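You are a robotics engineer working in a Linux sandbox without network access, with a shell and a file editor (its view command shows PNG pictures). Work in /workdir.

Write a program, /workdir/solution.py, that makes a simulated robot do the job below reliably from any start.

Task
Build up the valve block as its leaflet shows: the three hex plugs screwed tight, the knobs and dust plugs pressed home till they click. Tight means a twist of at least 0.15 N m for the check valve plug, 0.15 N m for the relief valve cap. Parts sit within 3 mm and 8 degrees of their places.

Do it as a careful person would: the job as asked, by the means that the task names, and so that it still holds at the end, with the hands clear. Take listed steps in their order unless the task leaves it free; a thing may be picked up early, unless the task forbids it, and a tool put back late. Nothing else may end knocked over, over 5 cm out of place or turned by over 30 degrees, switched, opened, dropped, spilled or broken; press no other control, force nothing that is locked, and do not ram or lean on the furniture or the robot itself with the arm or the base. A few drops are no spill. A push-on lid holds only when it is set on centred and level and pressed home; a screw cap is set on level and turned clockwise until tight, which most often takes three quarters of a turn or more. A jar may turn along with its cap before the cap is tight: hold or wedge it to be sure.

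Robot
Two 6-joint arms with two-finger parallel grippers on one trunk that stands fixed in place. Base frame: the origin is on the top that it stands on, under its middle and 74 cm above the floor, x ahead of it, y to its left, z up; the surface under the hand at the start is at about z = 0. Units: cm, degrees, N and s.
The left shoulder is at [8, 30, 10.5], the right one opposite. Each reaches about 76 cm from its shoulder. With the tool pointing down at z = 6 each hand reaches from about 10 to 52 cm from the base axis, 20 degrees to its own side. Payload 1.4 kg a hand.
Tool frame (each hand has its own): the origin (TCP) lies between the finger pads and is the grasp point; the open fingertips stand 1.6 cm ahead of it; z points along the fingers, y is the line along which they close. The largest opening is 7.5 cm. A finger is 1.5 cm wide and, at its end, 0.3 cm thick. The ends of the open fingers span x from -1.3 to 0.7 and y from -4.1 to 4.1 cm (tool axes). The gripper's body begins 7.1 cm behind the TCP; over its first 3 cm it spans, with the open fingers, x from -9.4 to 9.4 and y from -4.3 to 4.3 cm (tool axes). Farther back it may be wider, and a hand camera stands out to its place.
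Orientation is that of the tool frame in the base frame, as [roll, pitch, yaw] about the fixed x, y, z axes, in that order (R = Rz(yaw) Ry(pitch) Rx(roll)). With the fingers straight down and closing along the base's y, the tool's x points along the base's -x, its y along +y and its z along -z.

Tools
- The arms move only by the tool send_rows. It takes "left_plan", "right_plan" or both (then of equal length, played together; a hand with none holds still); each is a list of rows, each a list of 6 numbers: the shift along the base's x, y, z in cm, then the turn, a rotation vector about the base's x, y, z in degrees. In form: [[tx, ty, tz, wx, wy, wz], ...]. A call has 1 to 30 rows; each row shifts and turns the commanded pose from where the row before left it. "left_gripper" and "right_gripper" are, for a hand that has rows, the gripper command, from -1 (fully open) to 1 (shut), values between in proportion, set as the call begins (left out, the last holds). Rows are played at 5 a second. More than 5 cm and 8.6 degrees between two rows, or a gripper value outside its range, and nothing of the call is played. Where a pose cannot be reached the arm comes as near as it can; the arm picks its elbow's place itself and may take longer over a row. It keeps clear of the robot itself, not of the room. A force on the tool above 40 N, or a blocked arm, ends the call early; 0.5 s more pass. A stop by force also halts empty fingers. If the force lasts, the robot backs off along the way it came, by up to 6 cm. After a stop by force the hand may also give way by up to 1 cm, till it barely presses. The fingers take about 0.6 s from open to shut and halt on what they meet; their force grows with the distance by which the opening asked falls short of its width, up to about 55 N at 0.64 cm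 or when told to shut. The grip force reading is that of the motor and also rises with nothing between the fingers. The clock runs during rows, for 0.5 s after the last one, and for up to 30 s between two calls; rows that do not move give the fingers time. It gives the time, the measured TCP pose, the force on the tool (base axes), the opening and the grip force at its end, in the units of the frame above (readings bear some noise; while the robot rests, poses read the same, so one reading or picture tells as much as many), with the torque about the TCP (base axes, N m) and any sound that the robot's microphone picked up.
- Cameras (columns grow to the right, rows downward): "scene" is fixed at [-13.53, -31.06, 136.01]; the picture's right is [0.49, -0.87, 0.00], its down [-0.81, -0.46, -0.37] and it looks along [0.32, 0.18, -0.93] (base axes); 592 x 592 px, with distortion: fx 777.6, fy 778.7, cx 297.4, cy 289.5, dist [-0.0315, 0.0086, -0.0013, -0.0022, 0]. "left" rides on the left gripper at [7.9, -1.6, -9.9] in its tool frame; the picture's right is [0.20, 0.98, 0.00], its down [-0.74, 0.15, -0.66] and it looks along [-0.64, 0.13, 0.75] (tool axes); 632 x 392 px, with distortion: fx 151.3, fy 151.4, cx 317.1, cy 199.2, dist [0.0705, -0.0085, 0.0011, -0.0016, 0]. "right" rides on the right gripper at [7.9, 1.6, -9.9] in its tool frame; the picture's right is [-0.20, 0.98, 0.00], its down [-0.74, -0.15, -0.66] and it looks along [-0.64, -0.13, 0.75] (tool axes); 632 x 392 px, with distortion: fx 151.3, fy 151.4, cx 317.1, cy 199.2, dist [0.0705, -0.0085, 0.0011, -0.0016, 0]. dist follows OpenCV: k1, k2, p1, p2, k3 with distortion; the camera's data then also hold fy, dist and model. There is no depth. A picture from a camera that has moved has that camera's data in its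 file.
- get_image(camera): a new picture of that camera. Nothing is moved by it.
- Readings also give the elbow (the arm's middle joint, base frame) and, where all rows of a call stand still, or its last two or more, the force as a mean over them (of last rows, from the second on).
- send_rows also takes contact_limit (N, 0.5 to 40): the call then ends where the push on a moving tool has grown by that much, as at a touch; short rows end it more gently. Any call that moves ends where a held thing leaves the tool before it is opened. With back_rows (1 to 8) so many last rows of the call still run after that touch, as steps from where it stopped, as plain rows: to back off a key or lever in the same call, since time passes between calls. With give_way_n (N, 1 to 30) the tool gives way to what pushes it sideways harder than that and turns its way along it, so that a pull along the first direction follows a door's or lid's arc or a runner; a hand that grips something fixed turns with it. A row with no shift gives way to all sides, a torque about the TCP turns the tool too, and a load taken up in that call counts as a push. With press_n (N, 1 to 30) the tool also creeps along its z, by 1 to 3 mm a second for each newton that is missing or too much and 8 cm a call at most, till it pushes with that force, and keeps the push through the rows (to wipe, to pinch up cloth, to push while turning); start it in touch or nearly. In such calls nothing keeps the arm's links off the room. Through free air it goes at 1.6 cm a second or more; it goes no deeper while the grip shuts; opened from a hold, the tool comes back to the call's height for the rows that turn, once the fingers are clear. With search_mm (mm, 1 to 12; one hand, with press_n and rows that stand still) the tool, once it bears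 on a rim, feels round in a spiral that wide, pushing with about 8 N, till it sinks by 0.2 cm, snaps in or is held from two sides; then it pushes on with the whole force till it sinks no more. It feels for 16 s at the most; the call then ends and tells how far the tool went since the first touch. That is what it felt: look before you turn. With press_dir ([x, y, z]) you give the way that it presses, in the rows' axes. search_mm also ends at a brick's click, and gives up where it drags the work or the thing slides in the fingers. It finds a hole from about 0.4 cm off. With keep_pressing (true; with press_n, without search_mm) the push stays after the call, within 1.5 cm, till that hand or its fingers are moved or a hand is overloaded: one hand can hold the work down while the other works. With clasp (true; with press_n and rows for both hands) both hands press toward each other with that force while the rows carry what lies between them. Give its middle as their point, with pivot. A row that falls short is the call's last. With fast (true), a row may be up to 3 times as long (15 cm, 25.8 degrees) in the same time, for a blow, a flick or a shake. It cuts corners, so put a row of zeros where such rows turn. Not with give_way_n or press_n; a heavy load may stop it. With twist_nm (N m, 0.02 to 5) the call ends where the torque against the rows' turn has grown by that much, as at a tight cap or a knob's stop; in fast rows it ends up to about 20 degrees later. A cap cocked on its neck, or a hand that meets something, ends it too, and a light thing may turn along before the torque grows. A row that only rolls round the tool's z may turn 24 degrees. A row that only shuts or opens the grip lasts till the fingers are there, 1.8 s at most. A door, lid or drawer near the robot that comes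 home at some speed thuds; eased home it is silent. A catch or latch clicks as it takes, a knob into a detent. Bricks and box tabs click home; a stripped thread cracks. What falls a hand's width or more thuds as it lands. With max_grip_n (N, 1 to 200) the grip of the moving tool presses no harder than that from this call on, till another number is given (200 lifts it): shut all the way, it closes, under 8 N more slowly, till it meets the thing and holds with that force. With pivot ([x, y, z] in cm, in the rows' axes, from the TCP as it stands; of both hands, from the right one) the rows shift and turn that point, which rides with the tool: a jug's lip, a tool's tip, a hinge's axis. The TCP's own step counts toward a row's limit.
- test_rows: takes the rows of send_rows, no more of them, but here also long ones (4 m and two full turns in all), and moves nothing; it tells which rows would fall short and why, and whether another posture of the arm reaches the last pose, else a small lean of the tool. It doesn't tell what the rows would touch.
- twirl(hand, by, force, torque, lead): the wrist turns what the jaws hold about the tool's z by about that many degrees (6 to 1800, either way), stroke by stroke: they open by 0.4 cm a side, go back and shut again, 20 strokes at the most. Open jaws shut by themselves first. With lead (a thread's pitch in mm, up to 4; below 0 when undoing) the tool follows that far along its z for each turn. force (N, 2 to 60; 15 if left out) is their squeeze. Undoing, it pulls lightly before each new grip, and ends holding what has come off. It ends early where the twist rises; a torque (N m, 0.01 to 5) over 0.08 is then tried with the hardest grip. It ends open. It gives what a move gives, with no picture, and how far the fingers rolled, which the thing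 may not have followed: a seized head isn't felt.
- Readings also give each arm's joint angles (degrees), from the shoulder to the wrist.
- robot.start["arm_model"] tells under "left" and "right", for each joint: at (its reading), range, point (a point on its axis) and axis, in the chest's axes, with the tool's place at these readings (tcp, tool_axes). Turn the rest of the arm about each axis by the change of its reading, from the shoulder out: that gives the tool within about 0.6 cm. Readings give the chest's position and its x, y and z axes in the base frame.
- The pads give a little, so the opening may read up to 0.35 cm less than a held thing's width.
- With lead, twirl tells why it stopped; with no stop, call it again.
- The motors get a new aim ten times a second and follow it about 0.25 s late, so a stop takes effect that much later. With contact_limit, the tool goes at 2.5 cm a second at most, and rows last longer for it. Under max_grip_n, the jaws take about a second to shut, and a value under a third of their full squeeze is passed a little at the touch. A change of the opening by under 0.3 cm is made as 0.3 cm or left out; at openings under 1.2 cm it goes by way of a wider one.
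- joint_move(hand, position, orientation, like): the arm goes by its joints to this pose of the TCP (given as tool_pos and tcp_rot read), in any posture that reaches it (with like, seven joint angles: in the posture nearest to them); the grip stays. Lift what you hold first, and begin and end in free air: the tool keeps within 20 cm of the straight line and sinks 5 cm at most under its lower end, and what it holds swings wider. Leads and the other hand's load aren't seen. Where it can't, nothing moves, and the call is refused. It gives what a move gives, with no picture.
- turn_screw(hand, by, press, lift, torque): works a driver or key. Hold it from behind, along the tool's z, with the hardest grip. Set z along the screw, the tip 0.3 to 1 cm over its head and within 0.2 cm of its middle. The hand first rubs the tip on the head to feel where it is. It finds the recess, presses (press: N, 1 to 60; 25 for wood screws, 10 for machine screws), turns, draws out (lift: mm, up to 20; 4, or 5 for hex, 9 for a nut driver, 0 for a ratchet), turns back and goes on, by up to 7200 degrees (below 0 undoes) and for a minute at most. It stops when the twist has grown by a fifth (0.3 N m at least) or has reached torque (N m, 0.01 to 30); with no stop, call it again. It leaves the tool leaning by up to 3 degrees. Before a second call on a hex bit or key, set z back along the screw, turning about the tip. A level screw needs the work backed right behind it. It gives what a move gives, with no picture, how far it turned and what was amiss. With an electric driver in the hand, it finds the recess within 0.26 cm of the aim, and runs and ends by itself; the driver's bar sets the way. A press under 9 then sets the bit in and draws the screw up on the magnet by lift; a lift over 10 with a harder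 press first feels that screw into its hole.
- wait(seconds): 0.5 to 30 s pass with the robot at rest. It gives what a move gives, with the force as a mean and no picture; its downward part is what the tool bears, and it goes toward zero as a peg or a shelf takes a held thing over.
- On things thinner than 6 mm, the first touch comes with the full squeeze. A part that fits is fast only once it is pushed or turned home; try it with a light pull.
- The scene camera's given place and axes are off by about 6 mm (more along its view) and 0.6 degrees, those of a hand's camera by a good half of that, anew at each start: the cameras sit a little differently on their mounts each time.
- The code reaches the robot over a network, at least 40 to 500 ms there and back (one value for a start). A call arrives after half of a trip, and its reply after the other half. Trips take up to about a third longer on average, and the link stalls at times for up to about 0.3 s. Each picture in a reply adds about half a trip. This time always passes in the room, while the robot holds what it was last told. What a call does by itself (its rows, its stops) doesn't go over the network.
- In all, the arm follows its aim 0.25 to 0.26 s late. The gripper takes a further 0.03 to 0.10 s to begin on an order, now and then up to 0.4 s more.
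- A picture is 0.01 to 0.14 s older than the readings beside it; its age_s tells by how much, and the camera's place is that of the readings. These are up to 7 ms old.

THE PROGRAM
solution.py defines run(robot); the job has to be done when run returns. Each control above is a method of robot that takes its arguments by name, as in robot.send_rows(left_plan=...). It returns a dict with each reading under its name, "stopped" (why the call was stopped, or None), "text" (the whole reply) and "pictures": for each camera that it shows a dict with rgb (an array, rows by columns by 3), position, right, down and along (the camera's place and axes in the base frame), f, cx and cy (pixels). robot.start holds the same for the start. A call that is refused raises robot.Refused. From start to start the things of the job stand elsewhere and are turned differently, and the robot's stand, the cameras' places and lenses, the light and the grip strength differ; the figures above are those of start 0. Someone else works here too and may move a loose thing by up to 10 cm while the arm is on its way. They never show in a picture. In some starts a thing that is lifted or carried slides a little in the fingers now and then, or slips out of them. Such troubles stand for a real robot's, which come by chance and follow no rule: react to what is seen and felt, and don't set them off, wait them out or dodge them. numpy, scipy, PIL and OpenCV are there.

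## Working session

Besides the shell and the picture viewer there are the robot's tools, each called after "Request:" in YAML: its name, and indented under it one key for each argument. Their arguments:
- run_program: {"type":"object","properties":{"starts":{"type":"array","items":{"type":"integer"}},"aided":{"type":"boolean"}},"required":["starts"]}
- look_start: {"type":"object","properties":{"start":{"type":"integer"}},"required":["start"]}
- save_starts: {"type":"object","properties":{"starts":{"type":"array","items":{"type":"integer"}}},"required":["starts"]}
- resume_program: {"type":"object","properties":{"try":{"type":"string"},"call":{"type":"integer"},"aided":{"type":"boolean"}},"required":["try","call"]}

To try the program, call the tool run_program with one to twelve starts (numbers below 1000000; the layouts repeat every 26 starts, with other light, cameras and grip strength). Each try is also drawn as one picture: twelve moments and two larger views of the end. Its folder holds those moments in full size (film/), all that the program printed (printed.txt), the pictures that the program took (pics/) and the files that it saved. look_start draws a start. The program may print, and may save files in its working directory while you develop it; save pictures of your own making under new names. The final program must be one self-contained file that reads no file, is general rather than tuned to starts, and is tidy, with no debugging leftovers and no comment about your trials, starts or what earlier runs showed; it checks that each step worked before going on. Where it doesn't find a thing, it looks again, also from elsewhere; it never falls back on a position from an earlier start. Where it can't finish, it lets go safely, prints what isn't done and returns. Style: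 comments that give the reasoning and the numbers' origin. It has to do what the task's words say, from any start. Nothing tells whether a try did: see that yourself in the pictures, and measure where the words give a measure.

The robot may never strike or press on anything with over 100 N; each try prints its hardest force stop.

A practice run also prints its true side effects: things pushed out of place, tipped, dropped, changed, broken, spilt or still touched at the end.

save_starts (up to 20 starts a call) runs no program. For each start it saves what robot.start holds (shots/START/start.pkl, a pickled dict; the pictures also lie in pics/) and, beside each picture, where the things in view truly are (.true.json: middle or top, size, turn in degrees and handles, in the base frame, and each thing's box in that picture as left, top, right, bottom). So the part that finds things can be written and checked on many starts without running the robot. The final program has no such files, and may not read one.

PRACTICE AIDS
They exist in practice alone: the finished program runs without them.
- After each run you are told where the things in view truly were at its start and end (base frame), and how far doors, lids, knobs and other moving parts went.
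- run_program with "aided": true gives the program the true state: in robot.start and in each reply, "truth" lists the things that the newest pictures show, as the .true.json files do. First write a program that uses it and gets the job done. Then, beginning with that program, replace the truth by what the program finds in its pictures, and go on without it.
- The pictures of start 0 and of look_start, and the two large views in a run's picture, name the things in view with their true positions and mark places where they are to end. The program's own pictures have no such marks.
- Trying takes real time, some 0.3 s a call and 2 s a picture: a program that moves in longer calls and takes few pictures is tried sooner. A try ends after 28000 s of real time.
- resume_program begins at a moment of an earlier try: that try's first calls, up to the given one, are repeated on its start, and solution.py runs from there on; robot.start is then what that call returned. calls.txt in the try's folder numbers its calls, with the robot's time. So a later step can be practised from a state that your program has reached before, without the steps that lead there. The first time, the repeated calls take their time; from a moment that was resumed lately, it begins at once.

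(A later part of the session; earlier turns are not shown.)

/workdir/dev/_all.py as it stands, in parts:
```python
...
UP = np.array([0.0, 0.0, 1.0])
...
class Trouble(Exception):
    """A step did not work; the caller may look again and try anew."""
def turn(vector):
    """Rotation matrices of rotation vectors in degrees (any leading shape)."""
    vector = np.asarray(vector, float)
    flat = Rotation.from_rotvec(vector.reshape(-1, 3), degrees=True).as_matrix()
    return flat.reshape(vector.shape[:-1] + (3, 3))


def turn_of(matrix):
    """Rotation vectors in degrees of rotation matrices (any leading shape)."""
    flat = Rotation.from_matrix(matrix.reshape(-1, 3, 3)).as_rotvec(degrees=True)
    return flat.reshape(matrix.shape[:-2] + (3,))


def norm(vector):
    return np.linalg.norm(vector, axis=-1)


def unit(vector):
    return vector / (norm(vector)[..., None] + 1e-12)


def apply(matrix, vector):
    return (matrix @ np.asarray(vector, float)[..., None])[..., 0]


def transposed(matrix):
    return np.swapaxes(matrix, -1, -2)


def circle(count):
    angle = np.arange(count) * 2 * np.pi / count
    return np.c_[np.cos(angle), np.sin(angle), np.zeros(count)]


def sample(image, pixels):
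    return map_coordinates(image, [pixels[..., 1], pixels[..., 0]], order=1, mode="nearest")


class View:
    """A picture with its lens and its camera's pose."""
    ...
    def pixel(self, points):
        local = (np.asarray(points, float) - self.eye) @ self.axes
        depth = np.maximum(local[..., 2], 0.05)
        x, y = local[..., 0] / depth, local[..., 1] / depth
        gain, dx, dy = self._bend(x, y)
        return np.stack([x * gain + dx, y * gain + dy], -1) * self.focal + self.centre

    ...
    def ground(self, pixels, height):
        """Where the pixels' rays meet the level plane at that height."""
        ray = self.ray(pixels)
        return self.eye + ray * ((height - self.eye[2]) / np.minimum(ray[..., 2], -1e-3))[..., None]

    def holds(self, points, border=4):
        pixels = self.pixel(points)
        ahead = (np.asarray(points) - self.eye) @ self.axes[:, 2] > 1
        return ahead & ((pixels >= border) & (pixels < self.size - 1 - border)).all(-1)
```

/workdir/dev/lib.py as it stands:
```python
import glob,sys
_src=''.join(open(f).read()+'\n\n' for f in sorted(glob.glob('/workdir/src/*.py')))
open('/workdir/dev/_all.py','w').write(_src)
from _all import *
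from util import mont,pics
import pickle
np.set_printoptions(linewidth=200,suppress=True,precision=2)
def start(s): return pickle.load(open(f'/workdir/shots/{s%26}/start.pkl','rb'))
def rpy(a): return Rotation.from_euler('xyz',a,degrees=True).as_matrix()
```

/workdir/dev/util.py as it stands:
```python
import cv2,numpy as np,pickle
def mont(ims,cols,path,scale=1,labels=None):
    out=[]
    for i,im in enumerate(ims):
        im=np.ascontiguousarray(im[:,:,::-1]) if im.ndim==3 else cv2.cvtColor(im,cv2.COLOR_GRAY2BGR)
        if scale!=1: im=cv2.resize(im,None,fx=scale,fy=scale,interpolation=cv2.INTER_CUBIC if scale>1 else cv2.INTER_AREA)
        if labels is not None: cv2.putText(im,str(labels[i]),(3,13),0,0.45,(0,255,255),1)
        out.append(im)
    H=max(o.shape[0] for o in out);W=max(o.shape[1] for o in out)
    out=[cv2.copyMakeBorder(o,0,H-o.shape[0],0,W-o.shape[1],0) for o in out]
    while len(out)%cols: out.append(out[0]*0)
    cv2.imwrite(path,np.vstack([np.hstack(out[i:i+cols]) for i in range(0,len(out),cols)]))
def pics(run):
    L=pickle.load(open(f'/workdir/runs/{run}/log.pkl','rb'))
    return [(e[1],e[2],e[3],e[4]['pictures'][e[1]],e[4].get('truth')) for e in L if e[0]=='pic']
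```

View /workdir/v/a.png

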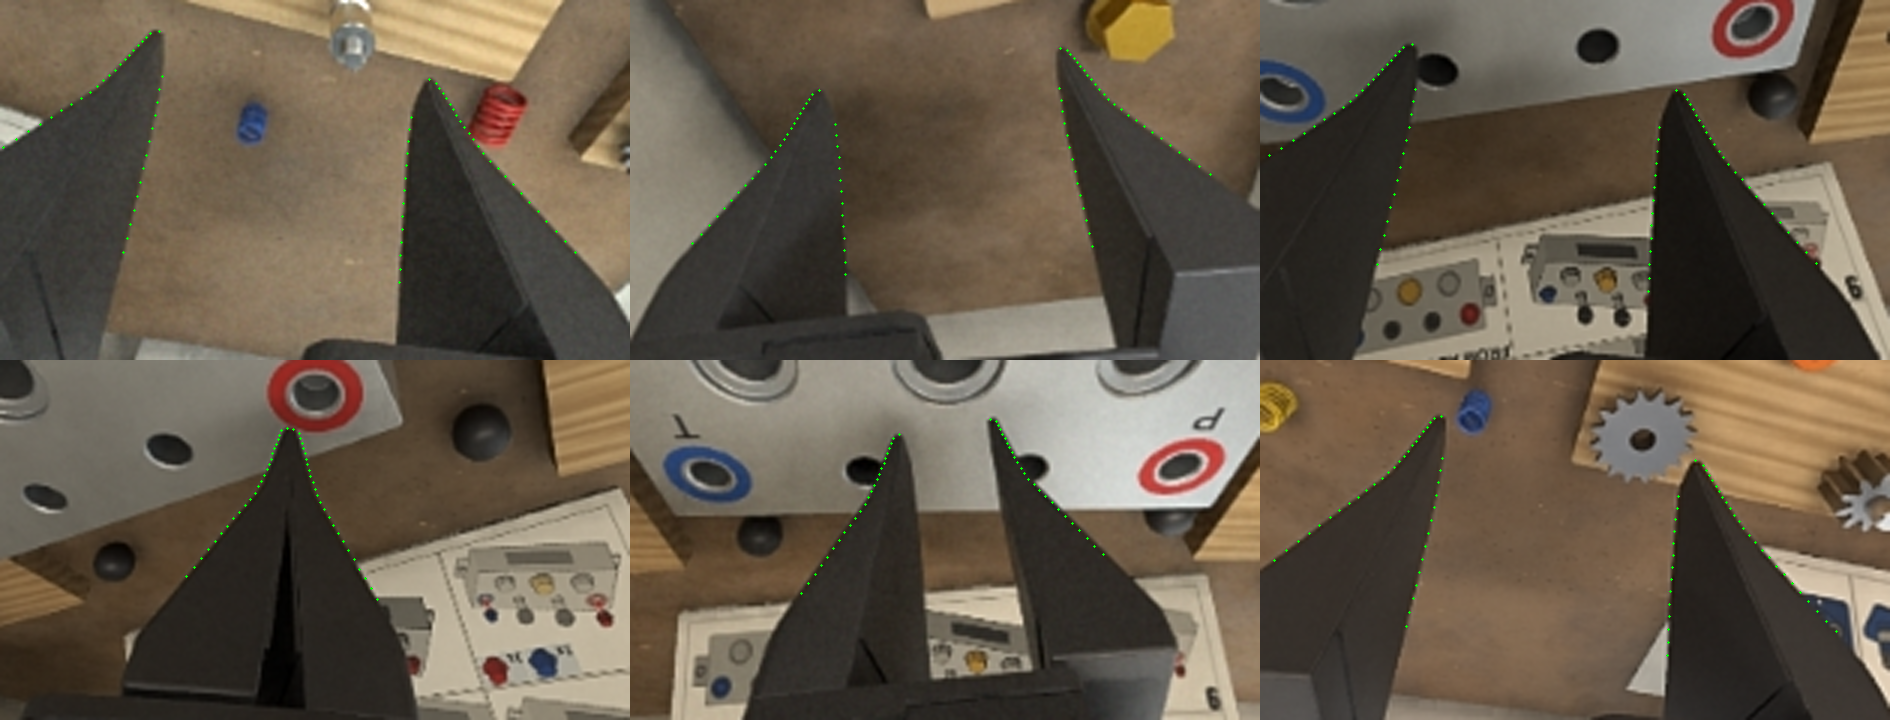

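```bash
cd /workdir
cat > src/20_arm.py <<'E'
# ---------------------------------------------------------------------------------------------
# The hand and the arm
# ---------------------------------------------------------------------------------------------

TIP = 1.6  # the fingertips stand this far ahead of the TCP
WIDE = 7.5  # the largest opening
# A finger's shape, measured in pictures of the hand: tool z, back edge x, thickness.
# Its front edge is straight.
FINGER = np.array([
    [1.6, -0.45, 0.21], [0.5, -1.35, 0.39], [-0.5, -2.22, 0.53], [-1.5, -3.09, 0.74],
    [-3.0, -4.5, 1.34], [-4.3, -6.4, 1.84], [-5.5, -9.4, 2.6], [-7.0, -9.4, 2.8]])
FRONT = 0.66


def finger_at(z):
    """Back edge and thickness of a finger at that tool z."""
    return (np.interp(-z, -FINGER[:, 0], FINGER[:, 1]), np.interp(-z, -FINGER[:, 0], FINGER[:, 2]))


def hand_balls(opening, side):
    """Balls (x, y, z, radius) that fill the hand, in the tool frame.

    Away from the fingertips they are padded, as the hand's lean is known less well there.
    """
    balls = []
    for z in (1.45, 1.0, 0.4, -0.3, -1.1, -2.0, -3.0, -4.2, -5.6):
        back, thick = finger_at(z)
        radius = max(thick / 2, 0.15)
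        count = int(np.clip((FRONT - back) / (0.5 + radius), 2, 5)) + 1
        for x in np.linspace(FRONT - radius, back + radius, count):
            for sign in (-1, 1):
                balls.append([x, sign * (opening / 2 + radius), z, radius + 0.04 * (1.45 - z)])
    balls += [[x, y, -8.0, 1.7] for x in (-0.4, -3.0, -5.8, -8.4) for y in (-3.5, 0, 3.5)]
    balls += [[-4.4, 0, -11.5, 3.5], [-4.4, 0, -15.0, 3.5], [-8.0, 0, -9.8, 2.2]]
    balls += [[7.9, -1.6 * side, -10.5, 2.1], [4.8, -1.1 * side, -11.2, 1.2],
              [2.0, -0.6 * side, -11.4, 1.2]]  # the camera and its stalk
    return np.array(balls)


class Arm:
    """One arm: its kinematics, and moves that make up for its soft, sticky joints.

    Joint angles here are the true ones: the motors' readings plus offsets found by camera.
    """

    # A joint comes to rest this far short of its command (degrees, measured on free moves).
    PLAY = np.array([0.3, 1.0, 0.85, 0.6, 0.6, 0.5])
    LEVER = 15.0  # cm that weigh as much as a radian in the inverse kinematics

    def __init__(self, robot, hand):
        self.robot, self.hand = robot, hand
        self.side = 1 if hand == "left" else -1
        model = robot.start["arm_model"][hand]
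        self.used = [i for i, (low, high) in enumerate(model["range"]) if high > low]
        chest = np.array(robot.start["chest position"])
        self.rest = np.array(model["at"])[self.used]
        self.limits = np.array(model["range"])[self.used]
        self.points = np.array(model["point"])[self.used] + chest
        self.spindles = unit(np.array(model["axis"])[self.used])
        self.crosses = np.array([np.cross(np.eye(3), axis) for axis in self.spindles])
        self.rest_point = np.array(model["tcp"]) + chest
        self.rest_axes = Rotation.from_matrix(np.array(model["tool_axes"]).T).as_matrix()
        self.base = self.points[0] * [1, 1, 0]
        self.offsets = np.zeros(6)
        self.mount = np.zeros(6)  # the camera's shift and turn off its nominal mount
        self.lag = np.zeros(6)  # command minus motor, per joint
        self.motors = self.rest.copy()
        self.grip_limit = 200
        self.load = None  # the part in the fingers, posed in the tool frame
        self.read(robot.start)
        self.lens = View(robot.start["pictures"][hand])
        self.given_axes = self.read_axes.T @ self.lens.axes
        # The mount as the robot's description gives it.
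        self.nominal_eye = np.array([7.9, -1.62 * self.side, -9.91])

    # -- kinematics

    def chain(self, joints):
        """The TCP's pose and each joint's point and axis, for any stack of joint angles."""
        angle = np.radians(np.asarray(joints, float) - self.rest)[..., None, None]
        spin = np.broadcast_to(np.eye(3), angle.shape[:-3] + (3, 3))
        shift = np.zeros(angle.shape[:-3] + (3,))
        points, axes = [], []
        for i, (point, cross) in enumerate(zip(self.points, self.crosses)):
            points.append(spin @ point + shift)
            axes.append(spin @ self.spindles[i])
            part = angle[..., i, :, :]
            spin = spin @ (np.eye(3) + np.sin(part) * cross + (1 - np.cos(part)) * (cross @ cross))
            shift = points[-1] - spin @ point
        return (spin @ self.rest_point + shift, spin @ self.rest_axes,
                np.stack(points, -2), np.stack(axes, -2))

    def pose(self, joints=None):
        return self.chain(self.joints if joints is None else joints)[:2]

    @property
    def joints(self):
        return self.motors + self.offsets

    def solve(self, point, axes, seed=None, margin=2.5, rounds=14):
        """Joint angles for poses (any stack), and whether each pose is reached.

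        The margin to the joints' ends leaves room for the play that commands add.
        """
        point, axes = np.asarray(point, float), np.asarray(axes, float)
        shape = np.broadcast_shapes(point.shape[:-1], axes.shape[:-2])
        low, high = self.limits.T + self.offsets + np.array([[margin], [-margin]])
        if seed is None:
            seed = self._seed(np.broadcast_to(point, shape + (3,)), axes)
        joints = np.broadcast_to(seed, shape + (6,)).copy()
        for count in range(rounds + 1):
            now, now_axes, points, spindles = self.chain(joints)
            twist = np.radians(turn_of(axes @ transposed(now_axes))) * self.LEVER
            error = np.concatenate([point - now, twist], -1)
            if count == rounds or norm(error).max() < 0.002:
                break
            rows = np.concatenate([np.cross(spindles, now[..., None, :] - points),
                                   spindles * self.LEVER], -1)
            step = np.degrees(np.linalg.solve(rows @ transposed(rows) + 0.2 * np.eye(6),
                                              rows @ error[..., None])[..., 0])
            step *= np.minimum(1, 30 / (np.abs(step).max(-1, keepdims=True) + 1e-9))
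            joints = np.clip(joints + step, low, high)
        return joints, norm(error) < 0.03

    def _seed(self, point, axes):
        """The rest posture, swung toward the wrist's place and rolled to the wanted heading."""
        wrist = point + apply(axes, self.rest_axes.T @ (self.points[4] * [0, 0, 1]
                              + self.points[5] * [1, 1, 0] - self.rest_point)) - self.base
        swing = np.degrees(np.arctan2(wrist[..., 1], wrist[..., 0]))
        change = axes @ self.rest_axes.T
        heading = np.degrees(np.arctan2(change[..., 1, 0] - change[..., 0, 1],
                                        change[..., 0, 0] + change[..., 1, 1]))
        seed = np.broadcast_to(self.rest, swing.shape + (6,)).copy()
        seed[..., 0] += swing * np.sign(self.spindles[0, 2])
        seed[..., 5] += ((heading - swing + 180) % 360 - 180) * np.sign(self.spindles[5, 2])
        return seed

    def balls(self, joints, opening, load=None):
        """Centres and radii of balls that fill the hand, its load, the wrist and the forearm."""
        point, axes, points, _ = self.chain(joints)
        local = hand_balls(opening, self.side)
        if load is not None:
            local = np.vstack([local, load.balls()])
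        centres = point[..., None, :] + local[:, :3] @ transposed(axes)
        elbow, wrist = points[..., 2, :], points[..., 3, :]
        links = np.stack([points[..., 4, :], wrist, (2 * wrist + elbow) / 3,
                          (wrist + 2 * elbow) / 3], -2)
        return np.concatenate([centres, links], -2), np.r_[local[:, 3], 4.5, 5.5, 4.0, 4.0]

    # -- readings and pictures

    def read(self, reply):
        self.reply = reply
        self.width = reply[self.hand + "_width"]
        self.read_axes = Rotation.from_euler("xyz", reply[self.hand + "_tcp_rot"],
                                             degrees=True).as_matrix()
        # The TCP's reading has finer digits than the joints' readings.
        seed = np.array(reply[self.hand + "_joint angles"])[self.used]
        self.motors = self.solve(reply[self.hand + "_tool_pos"], self.read_axes, seed,
                                 margin=-20, rounds=3)[0]

    def camera(self, joints, mount=None):
        """The hand camera's pose at these joint angles."""
        mount = self.mount if mount is None else mount
        point, axes = self.pose(joints)
        eye = self.nominal_eye + self.given_axes @ mount[:3]
        return point + axes @ eye, axes @ self.given_axes @ turn(mount[3:])

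    def view_from(self, joints):
        """A view without a picture, to work out what the camera would see from there."""
        view = copy.copy(self.lens)
        view.eye, view.axes = self.camera(joints)
        return view

    def in_tool(self, view, mount=None):
        """The same picture with the camera posed in the tool frame."""
        mount = self.mount if mount is None else mount
        local = copy.copy(view)
        local.eye = self.nominal_eye + self.given_axes @ mount[:3]
        local.axes = self.given_axes @ turn(mount[3:])
        return local

    def picture(self):
        view = View(self.robot.get_image(camera=self.hand)["pictures"][self.hand])
        # The wrist creeps on after a move; the picture's own axes tell how far.
        _, axes, _, spindles = self.chain(self.motors)
        creep = turn_of(view.axes @ (axes @ self.given_axes).T)
        self.motors[3:] += np.linalg.lstsq(spindles[3:].T, creep, rcond=0.05)[0]
        view.arm, view.motors, view.opening = self, self.motors.copy(), self.width
        view.eye, view.axes = self.camera(self.joints)
        return view

    # -- moves

    def send(self, rows, opening=None, **options):
        """Plays rows, and keeps the reckoning of how far each joint trails its command."""
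        if opening is not None:
            options[self.hand + "_gripper"] = float(np.clip(1 - 2 * opening / WIDE, -1, 1))
        options[self.hand + "_plan"] = [[round(float(v), 4) for v in row] for row in rows]
        return self.after(self.robot.send_rows(**options))

    def after(self, reply):
        before = self.motors
        self.read(reply)
        moved = self.motors - before
        self.lag = np.where(np.abs(moved) > 0.25, np.sign(moved) * self.PLAY, self.lag)
        return reply

    def hold(self, rows=3, opening=None, **options):
        return self.send(np.zeros((rows, 6)), opening, **options)

    def follow(self, path, speed=20.0, rest=2, opening=None, push=1.0, **options):
        """Goes through these joint angles at up to that speed (cm/s).

        Each joint is commanded past its goal by its play (times push), the way it is going.
        """
        path = np.vstack([self.joints, path])
        lag, commands = self.lag.copy(), [self.motors + self.lag]
        for start, goal in zip(path, path[1:]):
            way = goal - start
            lag = np.where(np.abs(way) > 0.04, np.sign(way) * self.PLAY * push, lag * 0.5)
            points, axes = self.pose(start + np.linspace(0, 1, 9)[:, None] * way)
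            shift = norm(np.diff(points, axis=0)).max()
            swing = norm(turn_of(axes[1:] @ transposed(axes[:-1]))).max()
            count = int(np.ceil(8 * max(shift / min(speed / 5, 3.6), swing / 6.0, 0.1)))
            commands += [start + way * (i + 1) / count - self.offsets + lag for i in range(count)]
        commands = np.clip(commands, *(self.limits.T + np.array([[0.3], [-0.3]])))
        points, axes = self.pose(commands)
        steps = np.c_[np.diff(points, axis=0), turn_of(axes[1:] @ transposed(axes[:-1]))]
        rows = []
        for step in steps:  # a call's limits: 5 cm and 8.6 degrees a row, 30 rows
            pieces = int(max(norm(step[:3]) / 4.9, norm(step[3:]) / 8.5)) + 1
            rows += [step / pieces] * pieces
        rows += [np.zeros(6)] * rest
        for first in range(0, len(rows), 30):
            reply = self.send(rows[first:first + 30], opening, **options)
            if reply["stopped"] or "out of reach" in reply["text"]:
                return reply
        self.lag = np.clip(commands[-1] - self.motors, -1.4 * self.PLAY, 1.4 * self.PLAY)
        return reply

    def line(self, point, axes, seed=None):
        """Joint angles along the straight way to a pose, or None where it leaves the reach."""
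        seed = self.joints if seed is None else seed
        start, start_axes = self.pose(seed)
        swing = turn_of(axes @ start_axes.T)
        count = int(max(norm(point - start) / 1.5, norm(swing) / 10)) + 1
        share = np.arange(1, count + 1)[:, None] / count
        path, reached = self.solve(start + share * (point - start),
                                   turn(share * swing) @ start_axes, seed, margin=0.8)
        return path if reached.all() else None

    def slide(self, point, axes, **options):
        path = self.line(point, axes)
        if path is None:
            raise Trouble("the pose is out of reach")
        return self.follow(path, **options)

    def miss(self, point, axes, spot):
        """How far a spot of the tool is from where that pose puts it, and the angle left."""
        now, now_axes = self.pose()
        return point + axes @ spot - now - now_axes @ spot, norm(turn_of(axes @ now_axes.T))

    def settle(self, point, axes, within=0.06, spot=(0, 0, TIP), tries=6, **options):
        """Nudges the tool toward a pose until a spot of it is that near its place."""
        spot = np.asarray(spot, float)
        for _ in range(tries):
            off, angle = self.miss(point, axes, spot)
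            if norm(off * [1, 1, 0.6]) < within and angle < 12 * within:
                return True
            reply = self.slide(point, axes, speed=5.0, rest=4, push=0.85, **options)
            if reply["stopped"]:
                return False
        return False
E
cat > src/30_block.py <<'E'
# ---------------------------------------------------------------------------------------------
# The block, and the calibration of the hands against it
# ---------------------------------------------------------------------------------------------

# The block's frame: origin in the middle of its top, y along its length toward the red port.
# All sizes were measured in the hand cameras' pictures.
TOP = 6.55
BLOCK_HALF = np.array([5.19, 11.79])
CHECK_BORES = [np.array([-2.4, y, 0.0]) for y in (6.6, -6.6)]
RELIEF_BORE = np.array([-2.4, 0.0, 0.0])
SPOOL_BORES = [np.array([2.7, y, 0.0]) for y in (3.3, -3.3)]
PORTS = {"red": np.array([2.7, 9.5, 0.0]), "blue": np.array([2.7, -9.5, 0.0])}
SEAT = 0.52  # depth of the O-ring seats round the three valve bores


def channel(view, name):
    """The picture as one number a pixel, which is high on what the name says."""
    if name not in view.cache:
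        red, green, blue = np.moveaxis(view.rgb.astype(np.float32), -1, 0)
        light = (red + green + blue) / 3
        view.cache.update(light=light, dark=-light, red=red - green, blue=blue - red,
                          metal=light - 1.5 * (red - blue), finger=-light - 0.5 * (red - blue))
    return view.cache[name]


class Outline:
    """Points on a thing's edges, with each edge's direction, its outside and its channel."""

    def __init__(self):
        self.points, self.along, self.outward = (np.zeros((0, 3)) for _ in range(3))
        self.channels = np.zeros(0, str)

    def add(self, points, along, outward, name):
        self.points = np.vstack([self.points, points])
        self.along = np.vstack([self.along, np.broadcast_to(along, points.shape)])
        self.outward = np.vstack([self.outward, np.broadcast_to(outward, points.shape)])
        self.channels = np.r_[self.channels, [name] * len(points)]

    def posed(self, origin, axes):
        other = copy.copy(self)
        other.points = origin + self.points @ axes.T
        other.along, other.outward = self.along @ axes.T, self.outward @ axes.T
        return other

    def search(self, view, reach):
        """For each point the edge within reach (px) across it: its pixel, normal and contrast."""
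        pixels = view.pixel(self.points)
        along = view.pixel(self.points + 0.02 * self.along) - pixels
        normal = unit(np.c_[along[:, 1], -along[:, 0]])
        outward = view.pixel(self.points + 0.05 * self.outward) - pixels
        normal *= np.sign((outward * normal).sum(1))[:, None]
        steps = np.arange(-reach - 1, reach + 1.01, 0.25)
        track = pixels[:, None] + normal[:, None] * steps[:, None]
        profile = np.zeros(track.shape[:2])
        for name in set(self.channels):
            profile[self.channels == name] = sample(channel(view, name),
                                                    track[self.channels == name])
        fall, steps = profile[:, :-6] - profile[:, 6:], steps[3:-3]
        contrast = fall / (sample(channel(view, "light"), track)[:, 3:-3] + 15)
        best = (contrast * np.exp(-0.5 * (steps / reach) ** 2)).argmax(1)
        each = np.arange(len(best))
        for _ in range(4):  # climb to the slope's own peak
            best = np.clip(best, 1, len(steps) - 2)
            best = best + np.sign(fall[each, best + 1] - fall[each, best - 1]).astype(int) * (
                np.maximum(fall[each, best + 1], fall[each, best - 1]) > fall[each, best])
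        best = np.clip(best, 1, len(steps) - 2)
        before, peak, after = (fall[each, best + i] for i in (-1, 0, 1))
        fine = np.clip(0.5 * (before - after) / np.minimum(before - 2 * peak + after, -1e-6), -1, 1)
        return pixels + normal * (steps[best] + 0.25 * fine)[:, None], normal, contrast[each, best]


def block_outline():
    outline, ring = Outline(), circle(24)
    tangent = np.cross(UP, ring)
    for name, port in PORTS.items():
        outline.add(port + 1.55 * ring, tangent, ring, name)
        outline.add(port + 1.03 * ring, tangent, -ring, name)
    for bore in SPOOL_BORES:
        outline.add(bore - 0.1 * UP + 0.83 * ring, tangent, ring, "dark")
    for bore, radius in zip(CHECK_BORES + [RELIEF_BORE], (1.05, 1.05, 1.25)):
        outline.add(bore - SEAT * UP + radius * ring, tangent, ring, "dark")
    for across, count in ((0, 40), (1, 20)):
        normal, along = np.eye(3)[across], np.eye(3)[1 - across]
        run = np.linspace(-1, 1, count)[:, None] * (BLOCK_HALF[1 - across] - 0.5) * along
        for sign in (-1, 1):
            outline.add(run + sign * BLOCK_HALF[across] * normal, along, sign * normal, "metal")
    return outline


def finger_outline(opening):
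    """The fingers' edges as the hand's own camera sees them, in the tool frame."""
    def front_edge(z, sign):
        return np.c_[FRONT + 0.028 * (TIP - z), sign * (opening / 2 + finger_at(z)[1]), z]

    def back_edge(z, sign):
        flare = np.interp(-z, [-0.5, 1.0, 2.5], [-0.035, 0.02, 0.11])
        return np.c_[finger_at(z)[0], sign * (opening / 2 + flare), z]

    outline = Outline()
    for sign in (-1, 1):
        z = np.linspace(1.3, -4.2, 24)
        outline.add(front_edge(z, sign), (front_edge(z + 0.02, sign) - front_edge(z, sign)) * 50,
                    [0, sign, 0], "finger")
        outline.add(np.tile([0.61, sign * (opening / 2 + 0.1), 1.57], (3, 1)), [0, 1, 0], UP,
                    "finger")
        if opening > 4.5:  # only then does the camera look at both inner faces
            z = np.linspace(1.3, -2.4, 14)
            outline.add(back_edge(z, sign), (back_edge(z + 0.02, sign) - back_edge(z, sign)) * 50,
                        [0, -sign, 0], "finger")
    return outline


def fill_hull(mask, pixels):
    hull = cv2.convexHull(np.clip(pixels, -2000, 2000).astype(np.float32))
    cv2.fillConvexPoly(mask, np.round(hull * 16).astype(np.int32), 1, shift=4)


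def hand_mask(arm, opening, grow=2):
    """The pixels of a hand camera that its own hand covers."""
    local = arm.in_tool(arm.lens)
    mask = np.zeros(local.rgb.shape[:2], np.uint8)
    for sign in (-1, 1):
        levels = [[[x, sign * (opening / 2 + y), z] for x in (FRONT + 0.028 * (TIP - z), back)
                   for y in (0, thick)] for z, back, thick in FINGER]
        for upper, lower in zip(levels, levels[1:]):
            fill_hull(mask, local.pixel(upper + lower))
    fill_hull(mask, local.pixel([[x, y, z] for x in (1.0, -9.4) for y in (-6.2, 6.2)
                                 for z in (-5.4, -9.0, -13.0)]))
    return cv2.dilate(mask, np.ones((2 * grow + 1,) * 2, np.uint8)) if grow else mask


def lookup(mask, pixels):
    """A mask's values at pixels; pixels outside take the nearest border's."""
    index = np.clip(np.round(pixels).astype(int), 0, np.array(mask.shape[1::-1]) - 1)
    return mask[index[..., 1], index[..., 0]]


class Block:
    """The block's pose, and the fit of a camera's pose to its edges."""

    OUTLINE = block_outline()

    def __init__(self, x, y, heading):
        self.place(x, y, heading)

    def place(self, x, y, heading):
        self.origin, self.heading = np.array([x, y, TOP]), heading
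        self.axes = turn([0, 0, heading])
        self.outline = self.OUTLINE.posed(self.origin, self.axes)

    def point(self, local):
        return self.origin + np.asarray(local) @ self.axes.T

    def local(self, point):
        return (np.asarray(point) - self.origin) @ self.axes

    def in_sight(self, view, hidden=None):
        """Which outline points the view can show; a seat's rim hides the near side of a bore."""
        points = self.outline.points
        seen = view.holds(points)
        if hidden is not None:
            seen &= lookup(hidden, view.pixel(points)) == 0
        toward = (view.eye - points) / np.maximum(view.eye[2] - points[:, 2:], 0.1)
        slant = (toward * self.outline.outward).sum(1)
        return seen & ~((points[:, 2] < TOP - 0.3) & (slant > 0.8))

    def fit(self, view, hidden=None, reaches=(4, 2.5, 1.5), spread=(0.15, 0.4)):
        """Moves the camera till the outline lies on the picture's edges.

        spread is how far (cm, degrees) its pose may be off. Gives the moved view, the number
        of points that agree to 0.7 px, and their share of those in sight.
        """
        start, step = view, np.zeros(6)
        scale = np.repeat(spread, 3)
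        for reach in reaches:
            seen = self.in_sight(view, hidden)
            found, normal, contrast = self.outline.search(view, reach)
            use = seen & (contrast > 0.08)
            if use.sum() < 30:
                return start, 0, 0.0
            points, found, normal = self.outline.points[use], found[use], normal[use]

            def misfit(trial):
                off = ((start.moved(trial, start.eye).pixel(points) - found) * normal).sum(1)
                soft = reach / 5
                return np.r_[np.sign(off) * soft * np.sqrt(np.log1p((off / soft) ** 2)),
                             0.5 * trial / scale]

            step = least_squares(misfit, step, x_scale=scale, max_nfev=12).x
            view = start.moved(step, start.eye)
        agree = int((np.abs(((view.pixel(points) - found) * normal).sum(1)) < 0.7).sum())
        return view, agree, agree / seen.sum()


def blobs(mask, least):
    count, _, stats, centres = cv2.connectedComponentsWithStats(mask.astype(np.uint8))
    return [centres[i] for i in range(1, count) if stats[i, cv2.CC_STAT_AREA] >= least]


def spot_block(view, hidden=None):
    """The block as this view's camera pose puts it, or None.

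    Each red and blue spot about as far apart as the ports is tried against the whole outline.
    """
    light = channel(view, "light") + 15
    spots = {}
    for name, level in (("red", 0.5), ("blue", 0.25)):
        mask = cv2.morphologyEx((channel(view, name) / light > level).astype(np.uint8),
                                cv2.MORPH_CLOSE, np.ones((3, 3), np.uint8))
        places = [view.ground(centre, TOP) for centre in blobs(mask, 12)]
        spots[name] = [place for place in places if 5 < place[0] < 45]
    best, most = None, 0
    for red in spots["red"]:
        for blue in spots["blue"]:
            if abs(norm(red - blue) - norm(PORTS["red"] - PORTS["blue"])) > 3.5:
                continue
            heading = np.degrees(np.arctan2(blue[0] - red[0], red[1] - blue[1]))
            middle = (red + blue) / 2 - turn([0, 0, heading]) @ [PORTS["red"][0], 0, 0]
            block = Block(*middle[:2], heading)
            fitted, agree, share = block.fit(view, hidden, (7, 5, 3, 2, 1.5), (1.0, 2.0))
            if share > 0.5 and agree > max(most, 130):
                best, most = (block, fitted), agree
    return best


def fit_mount(arm, views):
    """Finds how the camera sits on its mount from the fingers' edges in its pictures.

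    The mounts scatter by about 0.25 cm across the view, 0.5 cm along it and 0.25 degrees.
    """
    scale = np.array([0.25, 0.25, 0.55, 0.25, 0.25, 0.25])
    outlines = [finger_outline(view.opening) for view in views]

    def contrast(mount):
        total = 0.0
        for view, outline in zip(views, outlines):
            local = arm.in_tool(view, mount)
            pixels = local.pixel(outline.points)
            out = 2.0 * unit(local.pixel(outline.points + 0.05 * outline.outward) - pixels)
            inner, outer = (-sample(channel(view, "finger"), pixels + s * out) for s in (-1, 1))
            total += np.clip((outer - inner) / (outer + inner + 10), -0.25, 0.25).sum()
        return total

    mount = max(([x, y, z, 0, 0, 0] for x in np.arange(-0.75, 0.8, 0.25)
                 for y in np.arange(-0.75, 0.8, 0.25) for z in np.arange(-1.2, 1.3, 0.4)),
                key=lambda trial: contrast(np.array(trial, float)))
    mount = np.array(mount, float)
    for reach in (5, 3, 2, 1.5):
        edges = [outline.search(arm.in_tool(view, mount), reach)
                 for view, outline in zip(views, outlines)]

        def misfit(trial):
            off = [((arm.in_tool(view, trial).pixel(outline.points) - found) * normal).sum(1)
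                   [strength > 0.15] for view, outline, (found, normal, strength)
                   in zip(views, outlines, edges)]
            return np.concatenate(off + [0.5 * trial / scale])

        mount = least_squares(misfit, mount, x_scale=scale, loss="cauchy", f_scale=reach / 4).x
    arm.mount = mount


def calibrate(arms, block, sightings):
    """Fits the joints' offsets and the block's pose to all fitted views of the block.

    A sighting is (arm, motor angles, camera position and axes in the block's frame).
    What is left after this fit is backlash: about 0.07 cm and 0.2 degrees.
    """
    # The offsets' usual sizes: small at the heavy joints, several degrees at the wrist's roll.
    usual = np.array([0.4, 0.4, 0.5, 1.2, 1.5, 6.0])
    stacks = []
    for arm in arms:
        own = [sighting[1:] for sighting in sightings if sighting[0] is arm]
        stacks.append([np.array(column) for column in zip(*own)])

    def misfit(trial):
        origin, axes = np.r_[trial[:2], TOP], turn([0, 0, trial[2]])
        parts = []
        for arm, stack, offsets in zip(arms, stacks, trial[3:].reshape(-1, 6)):
            parts.append(offsets / usual)
            if stack:
                motors, eyes, looks = stack
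                eye, look = arm.camera(motors + offsets)
                far = np.maximum(norm(eyes) / 18, 1)[:, None] ** 2
                parts.append(((origin + eyes @ axes.T - eye) / (0.08 * far)).ravel())
                parts.append((turn_of(axes @ looks @ transposed(look)) / (0.22 * far)).ravel())
        return np.concatenate(parts)

    guess = np.r_[block.origin[:2], block.heading, np.concatenate([arm.offsets for arm in arms])]
    found = least_squares(misfit, guess, loss="soft_l1", f_scale=1.5).x
    block.place(*found[:3])
    for arm, offsets in zip(arms, found[3:].reshape(-1, 6)):
        arm.offsets = offsets
E
cd dev && cat > t1.py <<'E'
from lib import *
import time
class Fake:
    def __init__(s,st): s.start=st
    def get_image(s,camera): return {'pictures':{camera:s.p}}
for s in range(26):
    st=start(s); t=time.time(); r=spot_block(View(st['pictures']['scene']))
    print(s,None if r is None else (r[0].origin[:2],round(r[0].heading,1)),round(time.time()-t,2),end=' | ')
print()
for run,s in(('006_start0',0),('006_start7',7)):
    rb=Fake(start(s)); arms={h:Arm(rb,h) for h in('left','right')}; V={'left':[],'right':[]}
    for h,tag,r,p,_ in pics(run):
        a=arms[h]; a.read(r); rb.p=p; V[h].append(a.picture())
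    block=None; S=[]
    for h,a in arms.items():
        t=time.time()
        for k in (0,3,6): fit_mount(a,V[h][k:k+3]); print(h,a.mount,round(time.time()-t,1))
        fit_mount(a,V[h])
        for v in V[h]:
            v.eye,v.axes=a.camera(v.motors+a.offsets); m=hand_mask(a,v.opening)
            if not any(x[0] is a for x in S):
                r=spot_block(v,m)
                if r is None: print('no'); continue
                b,f=r; block=block or b; n=sh=0
            else: b=block; f,n,sh=block.fit(v,m,(8,5,3,2,1.5),(.5,1))
            print((n,round(float(sh),2)),end=' ')
            if n==0 or sh>.5: S.append((a,v.motors,b.local(f.eye),b.axes.T@f.axes)); calibrate(list(arms.values()),block,S)
        print(); print(a.offsets,block.origin,block.heading)
    for a in arms.values():
        R=np.array([np.r_[block.point(e)-a.camera(m+a.offsets)[0],turn_of(block.axes@l@a.camera(m+a.offsets)[1].T)] for aa,m,e,l in S if aa is a]); print(a.offsets,R.mean(0),R.std(0))
v=V['left'][3]; im=v.rgb.copy(); im[hand_mask(arms['left'],v.opening)>0,1]+=60
v=V['right'][1]; im2=v.rgb.copy(); im2[hand_mask(arms['right'],v.opening)>0,1]+=60
mont([im,im2],2,'../v/a.png')
E
python3 t1.py
```

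```text
0 (array([25.2 , -0.85]), np.float64(-0.1)) 0.06 | 1 (array([26.74,  4.52]), np.float64(-0.2)) 0.05 | 2 (array([25.17, -5.9 ]), np.float64(0.2)) 0.12 | 3 (array([25.35, -1.21]), np.float64(1.4)) 0.04 | 4 (array([ 25.76, -31.94]), np.float64(-0.4)) 0.17 | 5 (array([26.77,  0.48]), np.float64(-0.2)) 0.12 | 6 (array([25.72, -1.17]), np.float64(0.2)) 0.34 | 7 (array([25.39,  4.77]), np.float64(-0.0)) 0.08 | 8 (array([ 26.47, -10.67]), np.float64(-0.1)) 0.08 | 9 (array([ 24.45, -10.63]), np.float64(-0.2)) 0.12 | 10 (array([ 25.23, -11.24]), np.float64(-0.6)) 0.12 | 11 (array([ 25.76, -10.73]), np.float64(0.2)) 0.13 | 12 (array([26.57, -9.45]), np.float64(0.3)) 0.08 | 13 (array([ 26.27, -20.35]), np.float64(0.3)) 0.04 | 14 (array([27.77,  0.66]), np.float64(-0.9)) 0.08 | 15 (array([24.95, -9.66]), np.float64(0.4)) 0.13 | 16 (array([26.27,  0.81]), np.float64(-0.1)) 0.17 | 17 (array([25.88,  0.18]), np.float64(0.5)) 0.22 | 18 (array([27.04, -0.67]), np.float64(0.2)) 0.13 | 19 (array([25.83, -0.45]), np.float64(-0.5)) 0.08 | 20 (array([26.24, -9.9 ]), np.float64(-0.3)) 0.08 | 21 (array([27.09, -5.68]), np.float64(0.5)) 0.09 | 22 (array([26.29, -8.59]), np.float64(-0.1)) 0.25 | 23 (array([26.14,  0.35]), np.float64(-0.2)) 0.13 | 24 (array([23.17, -5.15]), np.float64(-0.0)) 0.08 | 25 (array([25.3 , -0.07]), np.float64(0.3)) 0.13 | 
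left [ 0.57 -0.03  0.55 -0.03  0.07  0.42] 0.2
left [ 0.59 -0.02  0.55  0.   -0.05  0.4 ] 0.3
left [ 0.58 -0.03  0.55 -0.06  0.01  0.36] 0.5
(0, 0.0) (195, 0.78) (293, 0.93) (300, 0.95) (128, 0.76) (221, 0.86) (304, 0.95) (212, 1.0) (200, 1.0) (248, 0.91) (236, 0.82) (182, 0.99) (250, 0.89) (137, 0.81) 
[ 0.   -0.24 -0.11  0.3   0.69 -4.17] [26.18  0.32  6.55] 0.2896857619853426
right [-0.32  0.07 -0.18 -0.21  0.07 -0.08] 0.2
right [-0.35  0.05 -0.17 -0.26  0.17 -0.09] 0.3
right [-0.35  0.11 -0.25 -0.11  0.09 -0.36] 0.5
(0, 0.0) (297, 1.0) (285, 0.91) (187, 0.97) (269, 0.92) (190, 0.84) (259, 0.88) (307, 0.97) (273, 0.93) (202, 0.88) (294, 0.95) (320, 0.98) (156, 1.0) (273, 0.97) 
[ 0.81 -0.04 -0.19 -0.09  2.15  7.47] [26.15  0.18  6.55] 0.3458660324926814
[ 0.17 -0.09 -0.32  0.36  0.68 -3.95] [-0.01  0.    0.01  0.02 -0.05 -0.01] [0.07 0.07 0.05 0.16 0.22 0.23]
[ 0.81 -0.04 -0.19 -0.09  2.15  7.47] [-0.01  0.01  0.01 -0.01 -0.06  0.01] [0.08 0.07 0.07 0.18 0.16 0.21]
left [-0.18 -0.12 -0.18  0.27 -0.57  0.19] 0.1
left [-0.19 -0.15 -0.17  0.05 -0.55  0.07] 0.3
left [-0.18 -0.12 -0.17  0.24 -0.59  0.06] 0.4
(0, 0.0) (249, 0.82) (293, 0.91) (296, 0.98) (158, 0.77) (186, 0.87) (244, 0.98) (248, 0.98) (221, 0.91) (246, 0.85) (288, 0.91) (213, 0.9) (230, 0.86) (203, 0.83) 
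[-0.   -0.21  0.01 -0.96 -0.65  1.3 ] [26.5   4.72  6.55] -0.42148629020149936
right [-0.07  0.09 -0.69 -0.04  0.18 -0.09] 0.1
right [-0.07  0.08 -0.71 -0.04  0.15 -0.11] 0.3
right [-0.07  0.12 -0.76 -0.02  0.16 -0.19] 0.5
(0, 0.0) (303, 1.0) (310, 0.96) (118, 1.0) (265, 0.94) (167, 1.0) (305, 0.94) (316, 0.98) (260, 0.95) (170, 0.99) (278, 0.97) (307, 0.98) (115, 0.99) (237, 0.96) 
[ 0.16  0.04 -0.19 -0.07  1.86  2.81] [26.5   4.65  6.55] -0.29501328906298147
[ 0.06 -0.11 -0.12 -0.93 -0.65  1.49] [ 0.    0.   -0.    0.01 -0.04 -0.03] [0.05 0.09 0.09 0.2  0.21 0.21]
[ 0.16  0.04 -0.19 -0.07  1.86  2.81] [-0.    0.01  0.01 -0.   -0.06  0.  ] [0.08 0.07 0.09 0.15 0.15 0.2 ]
```

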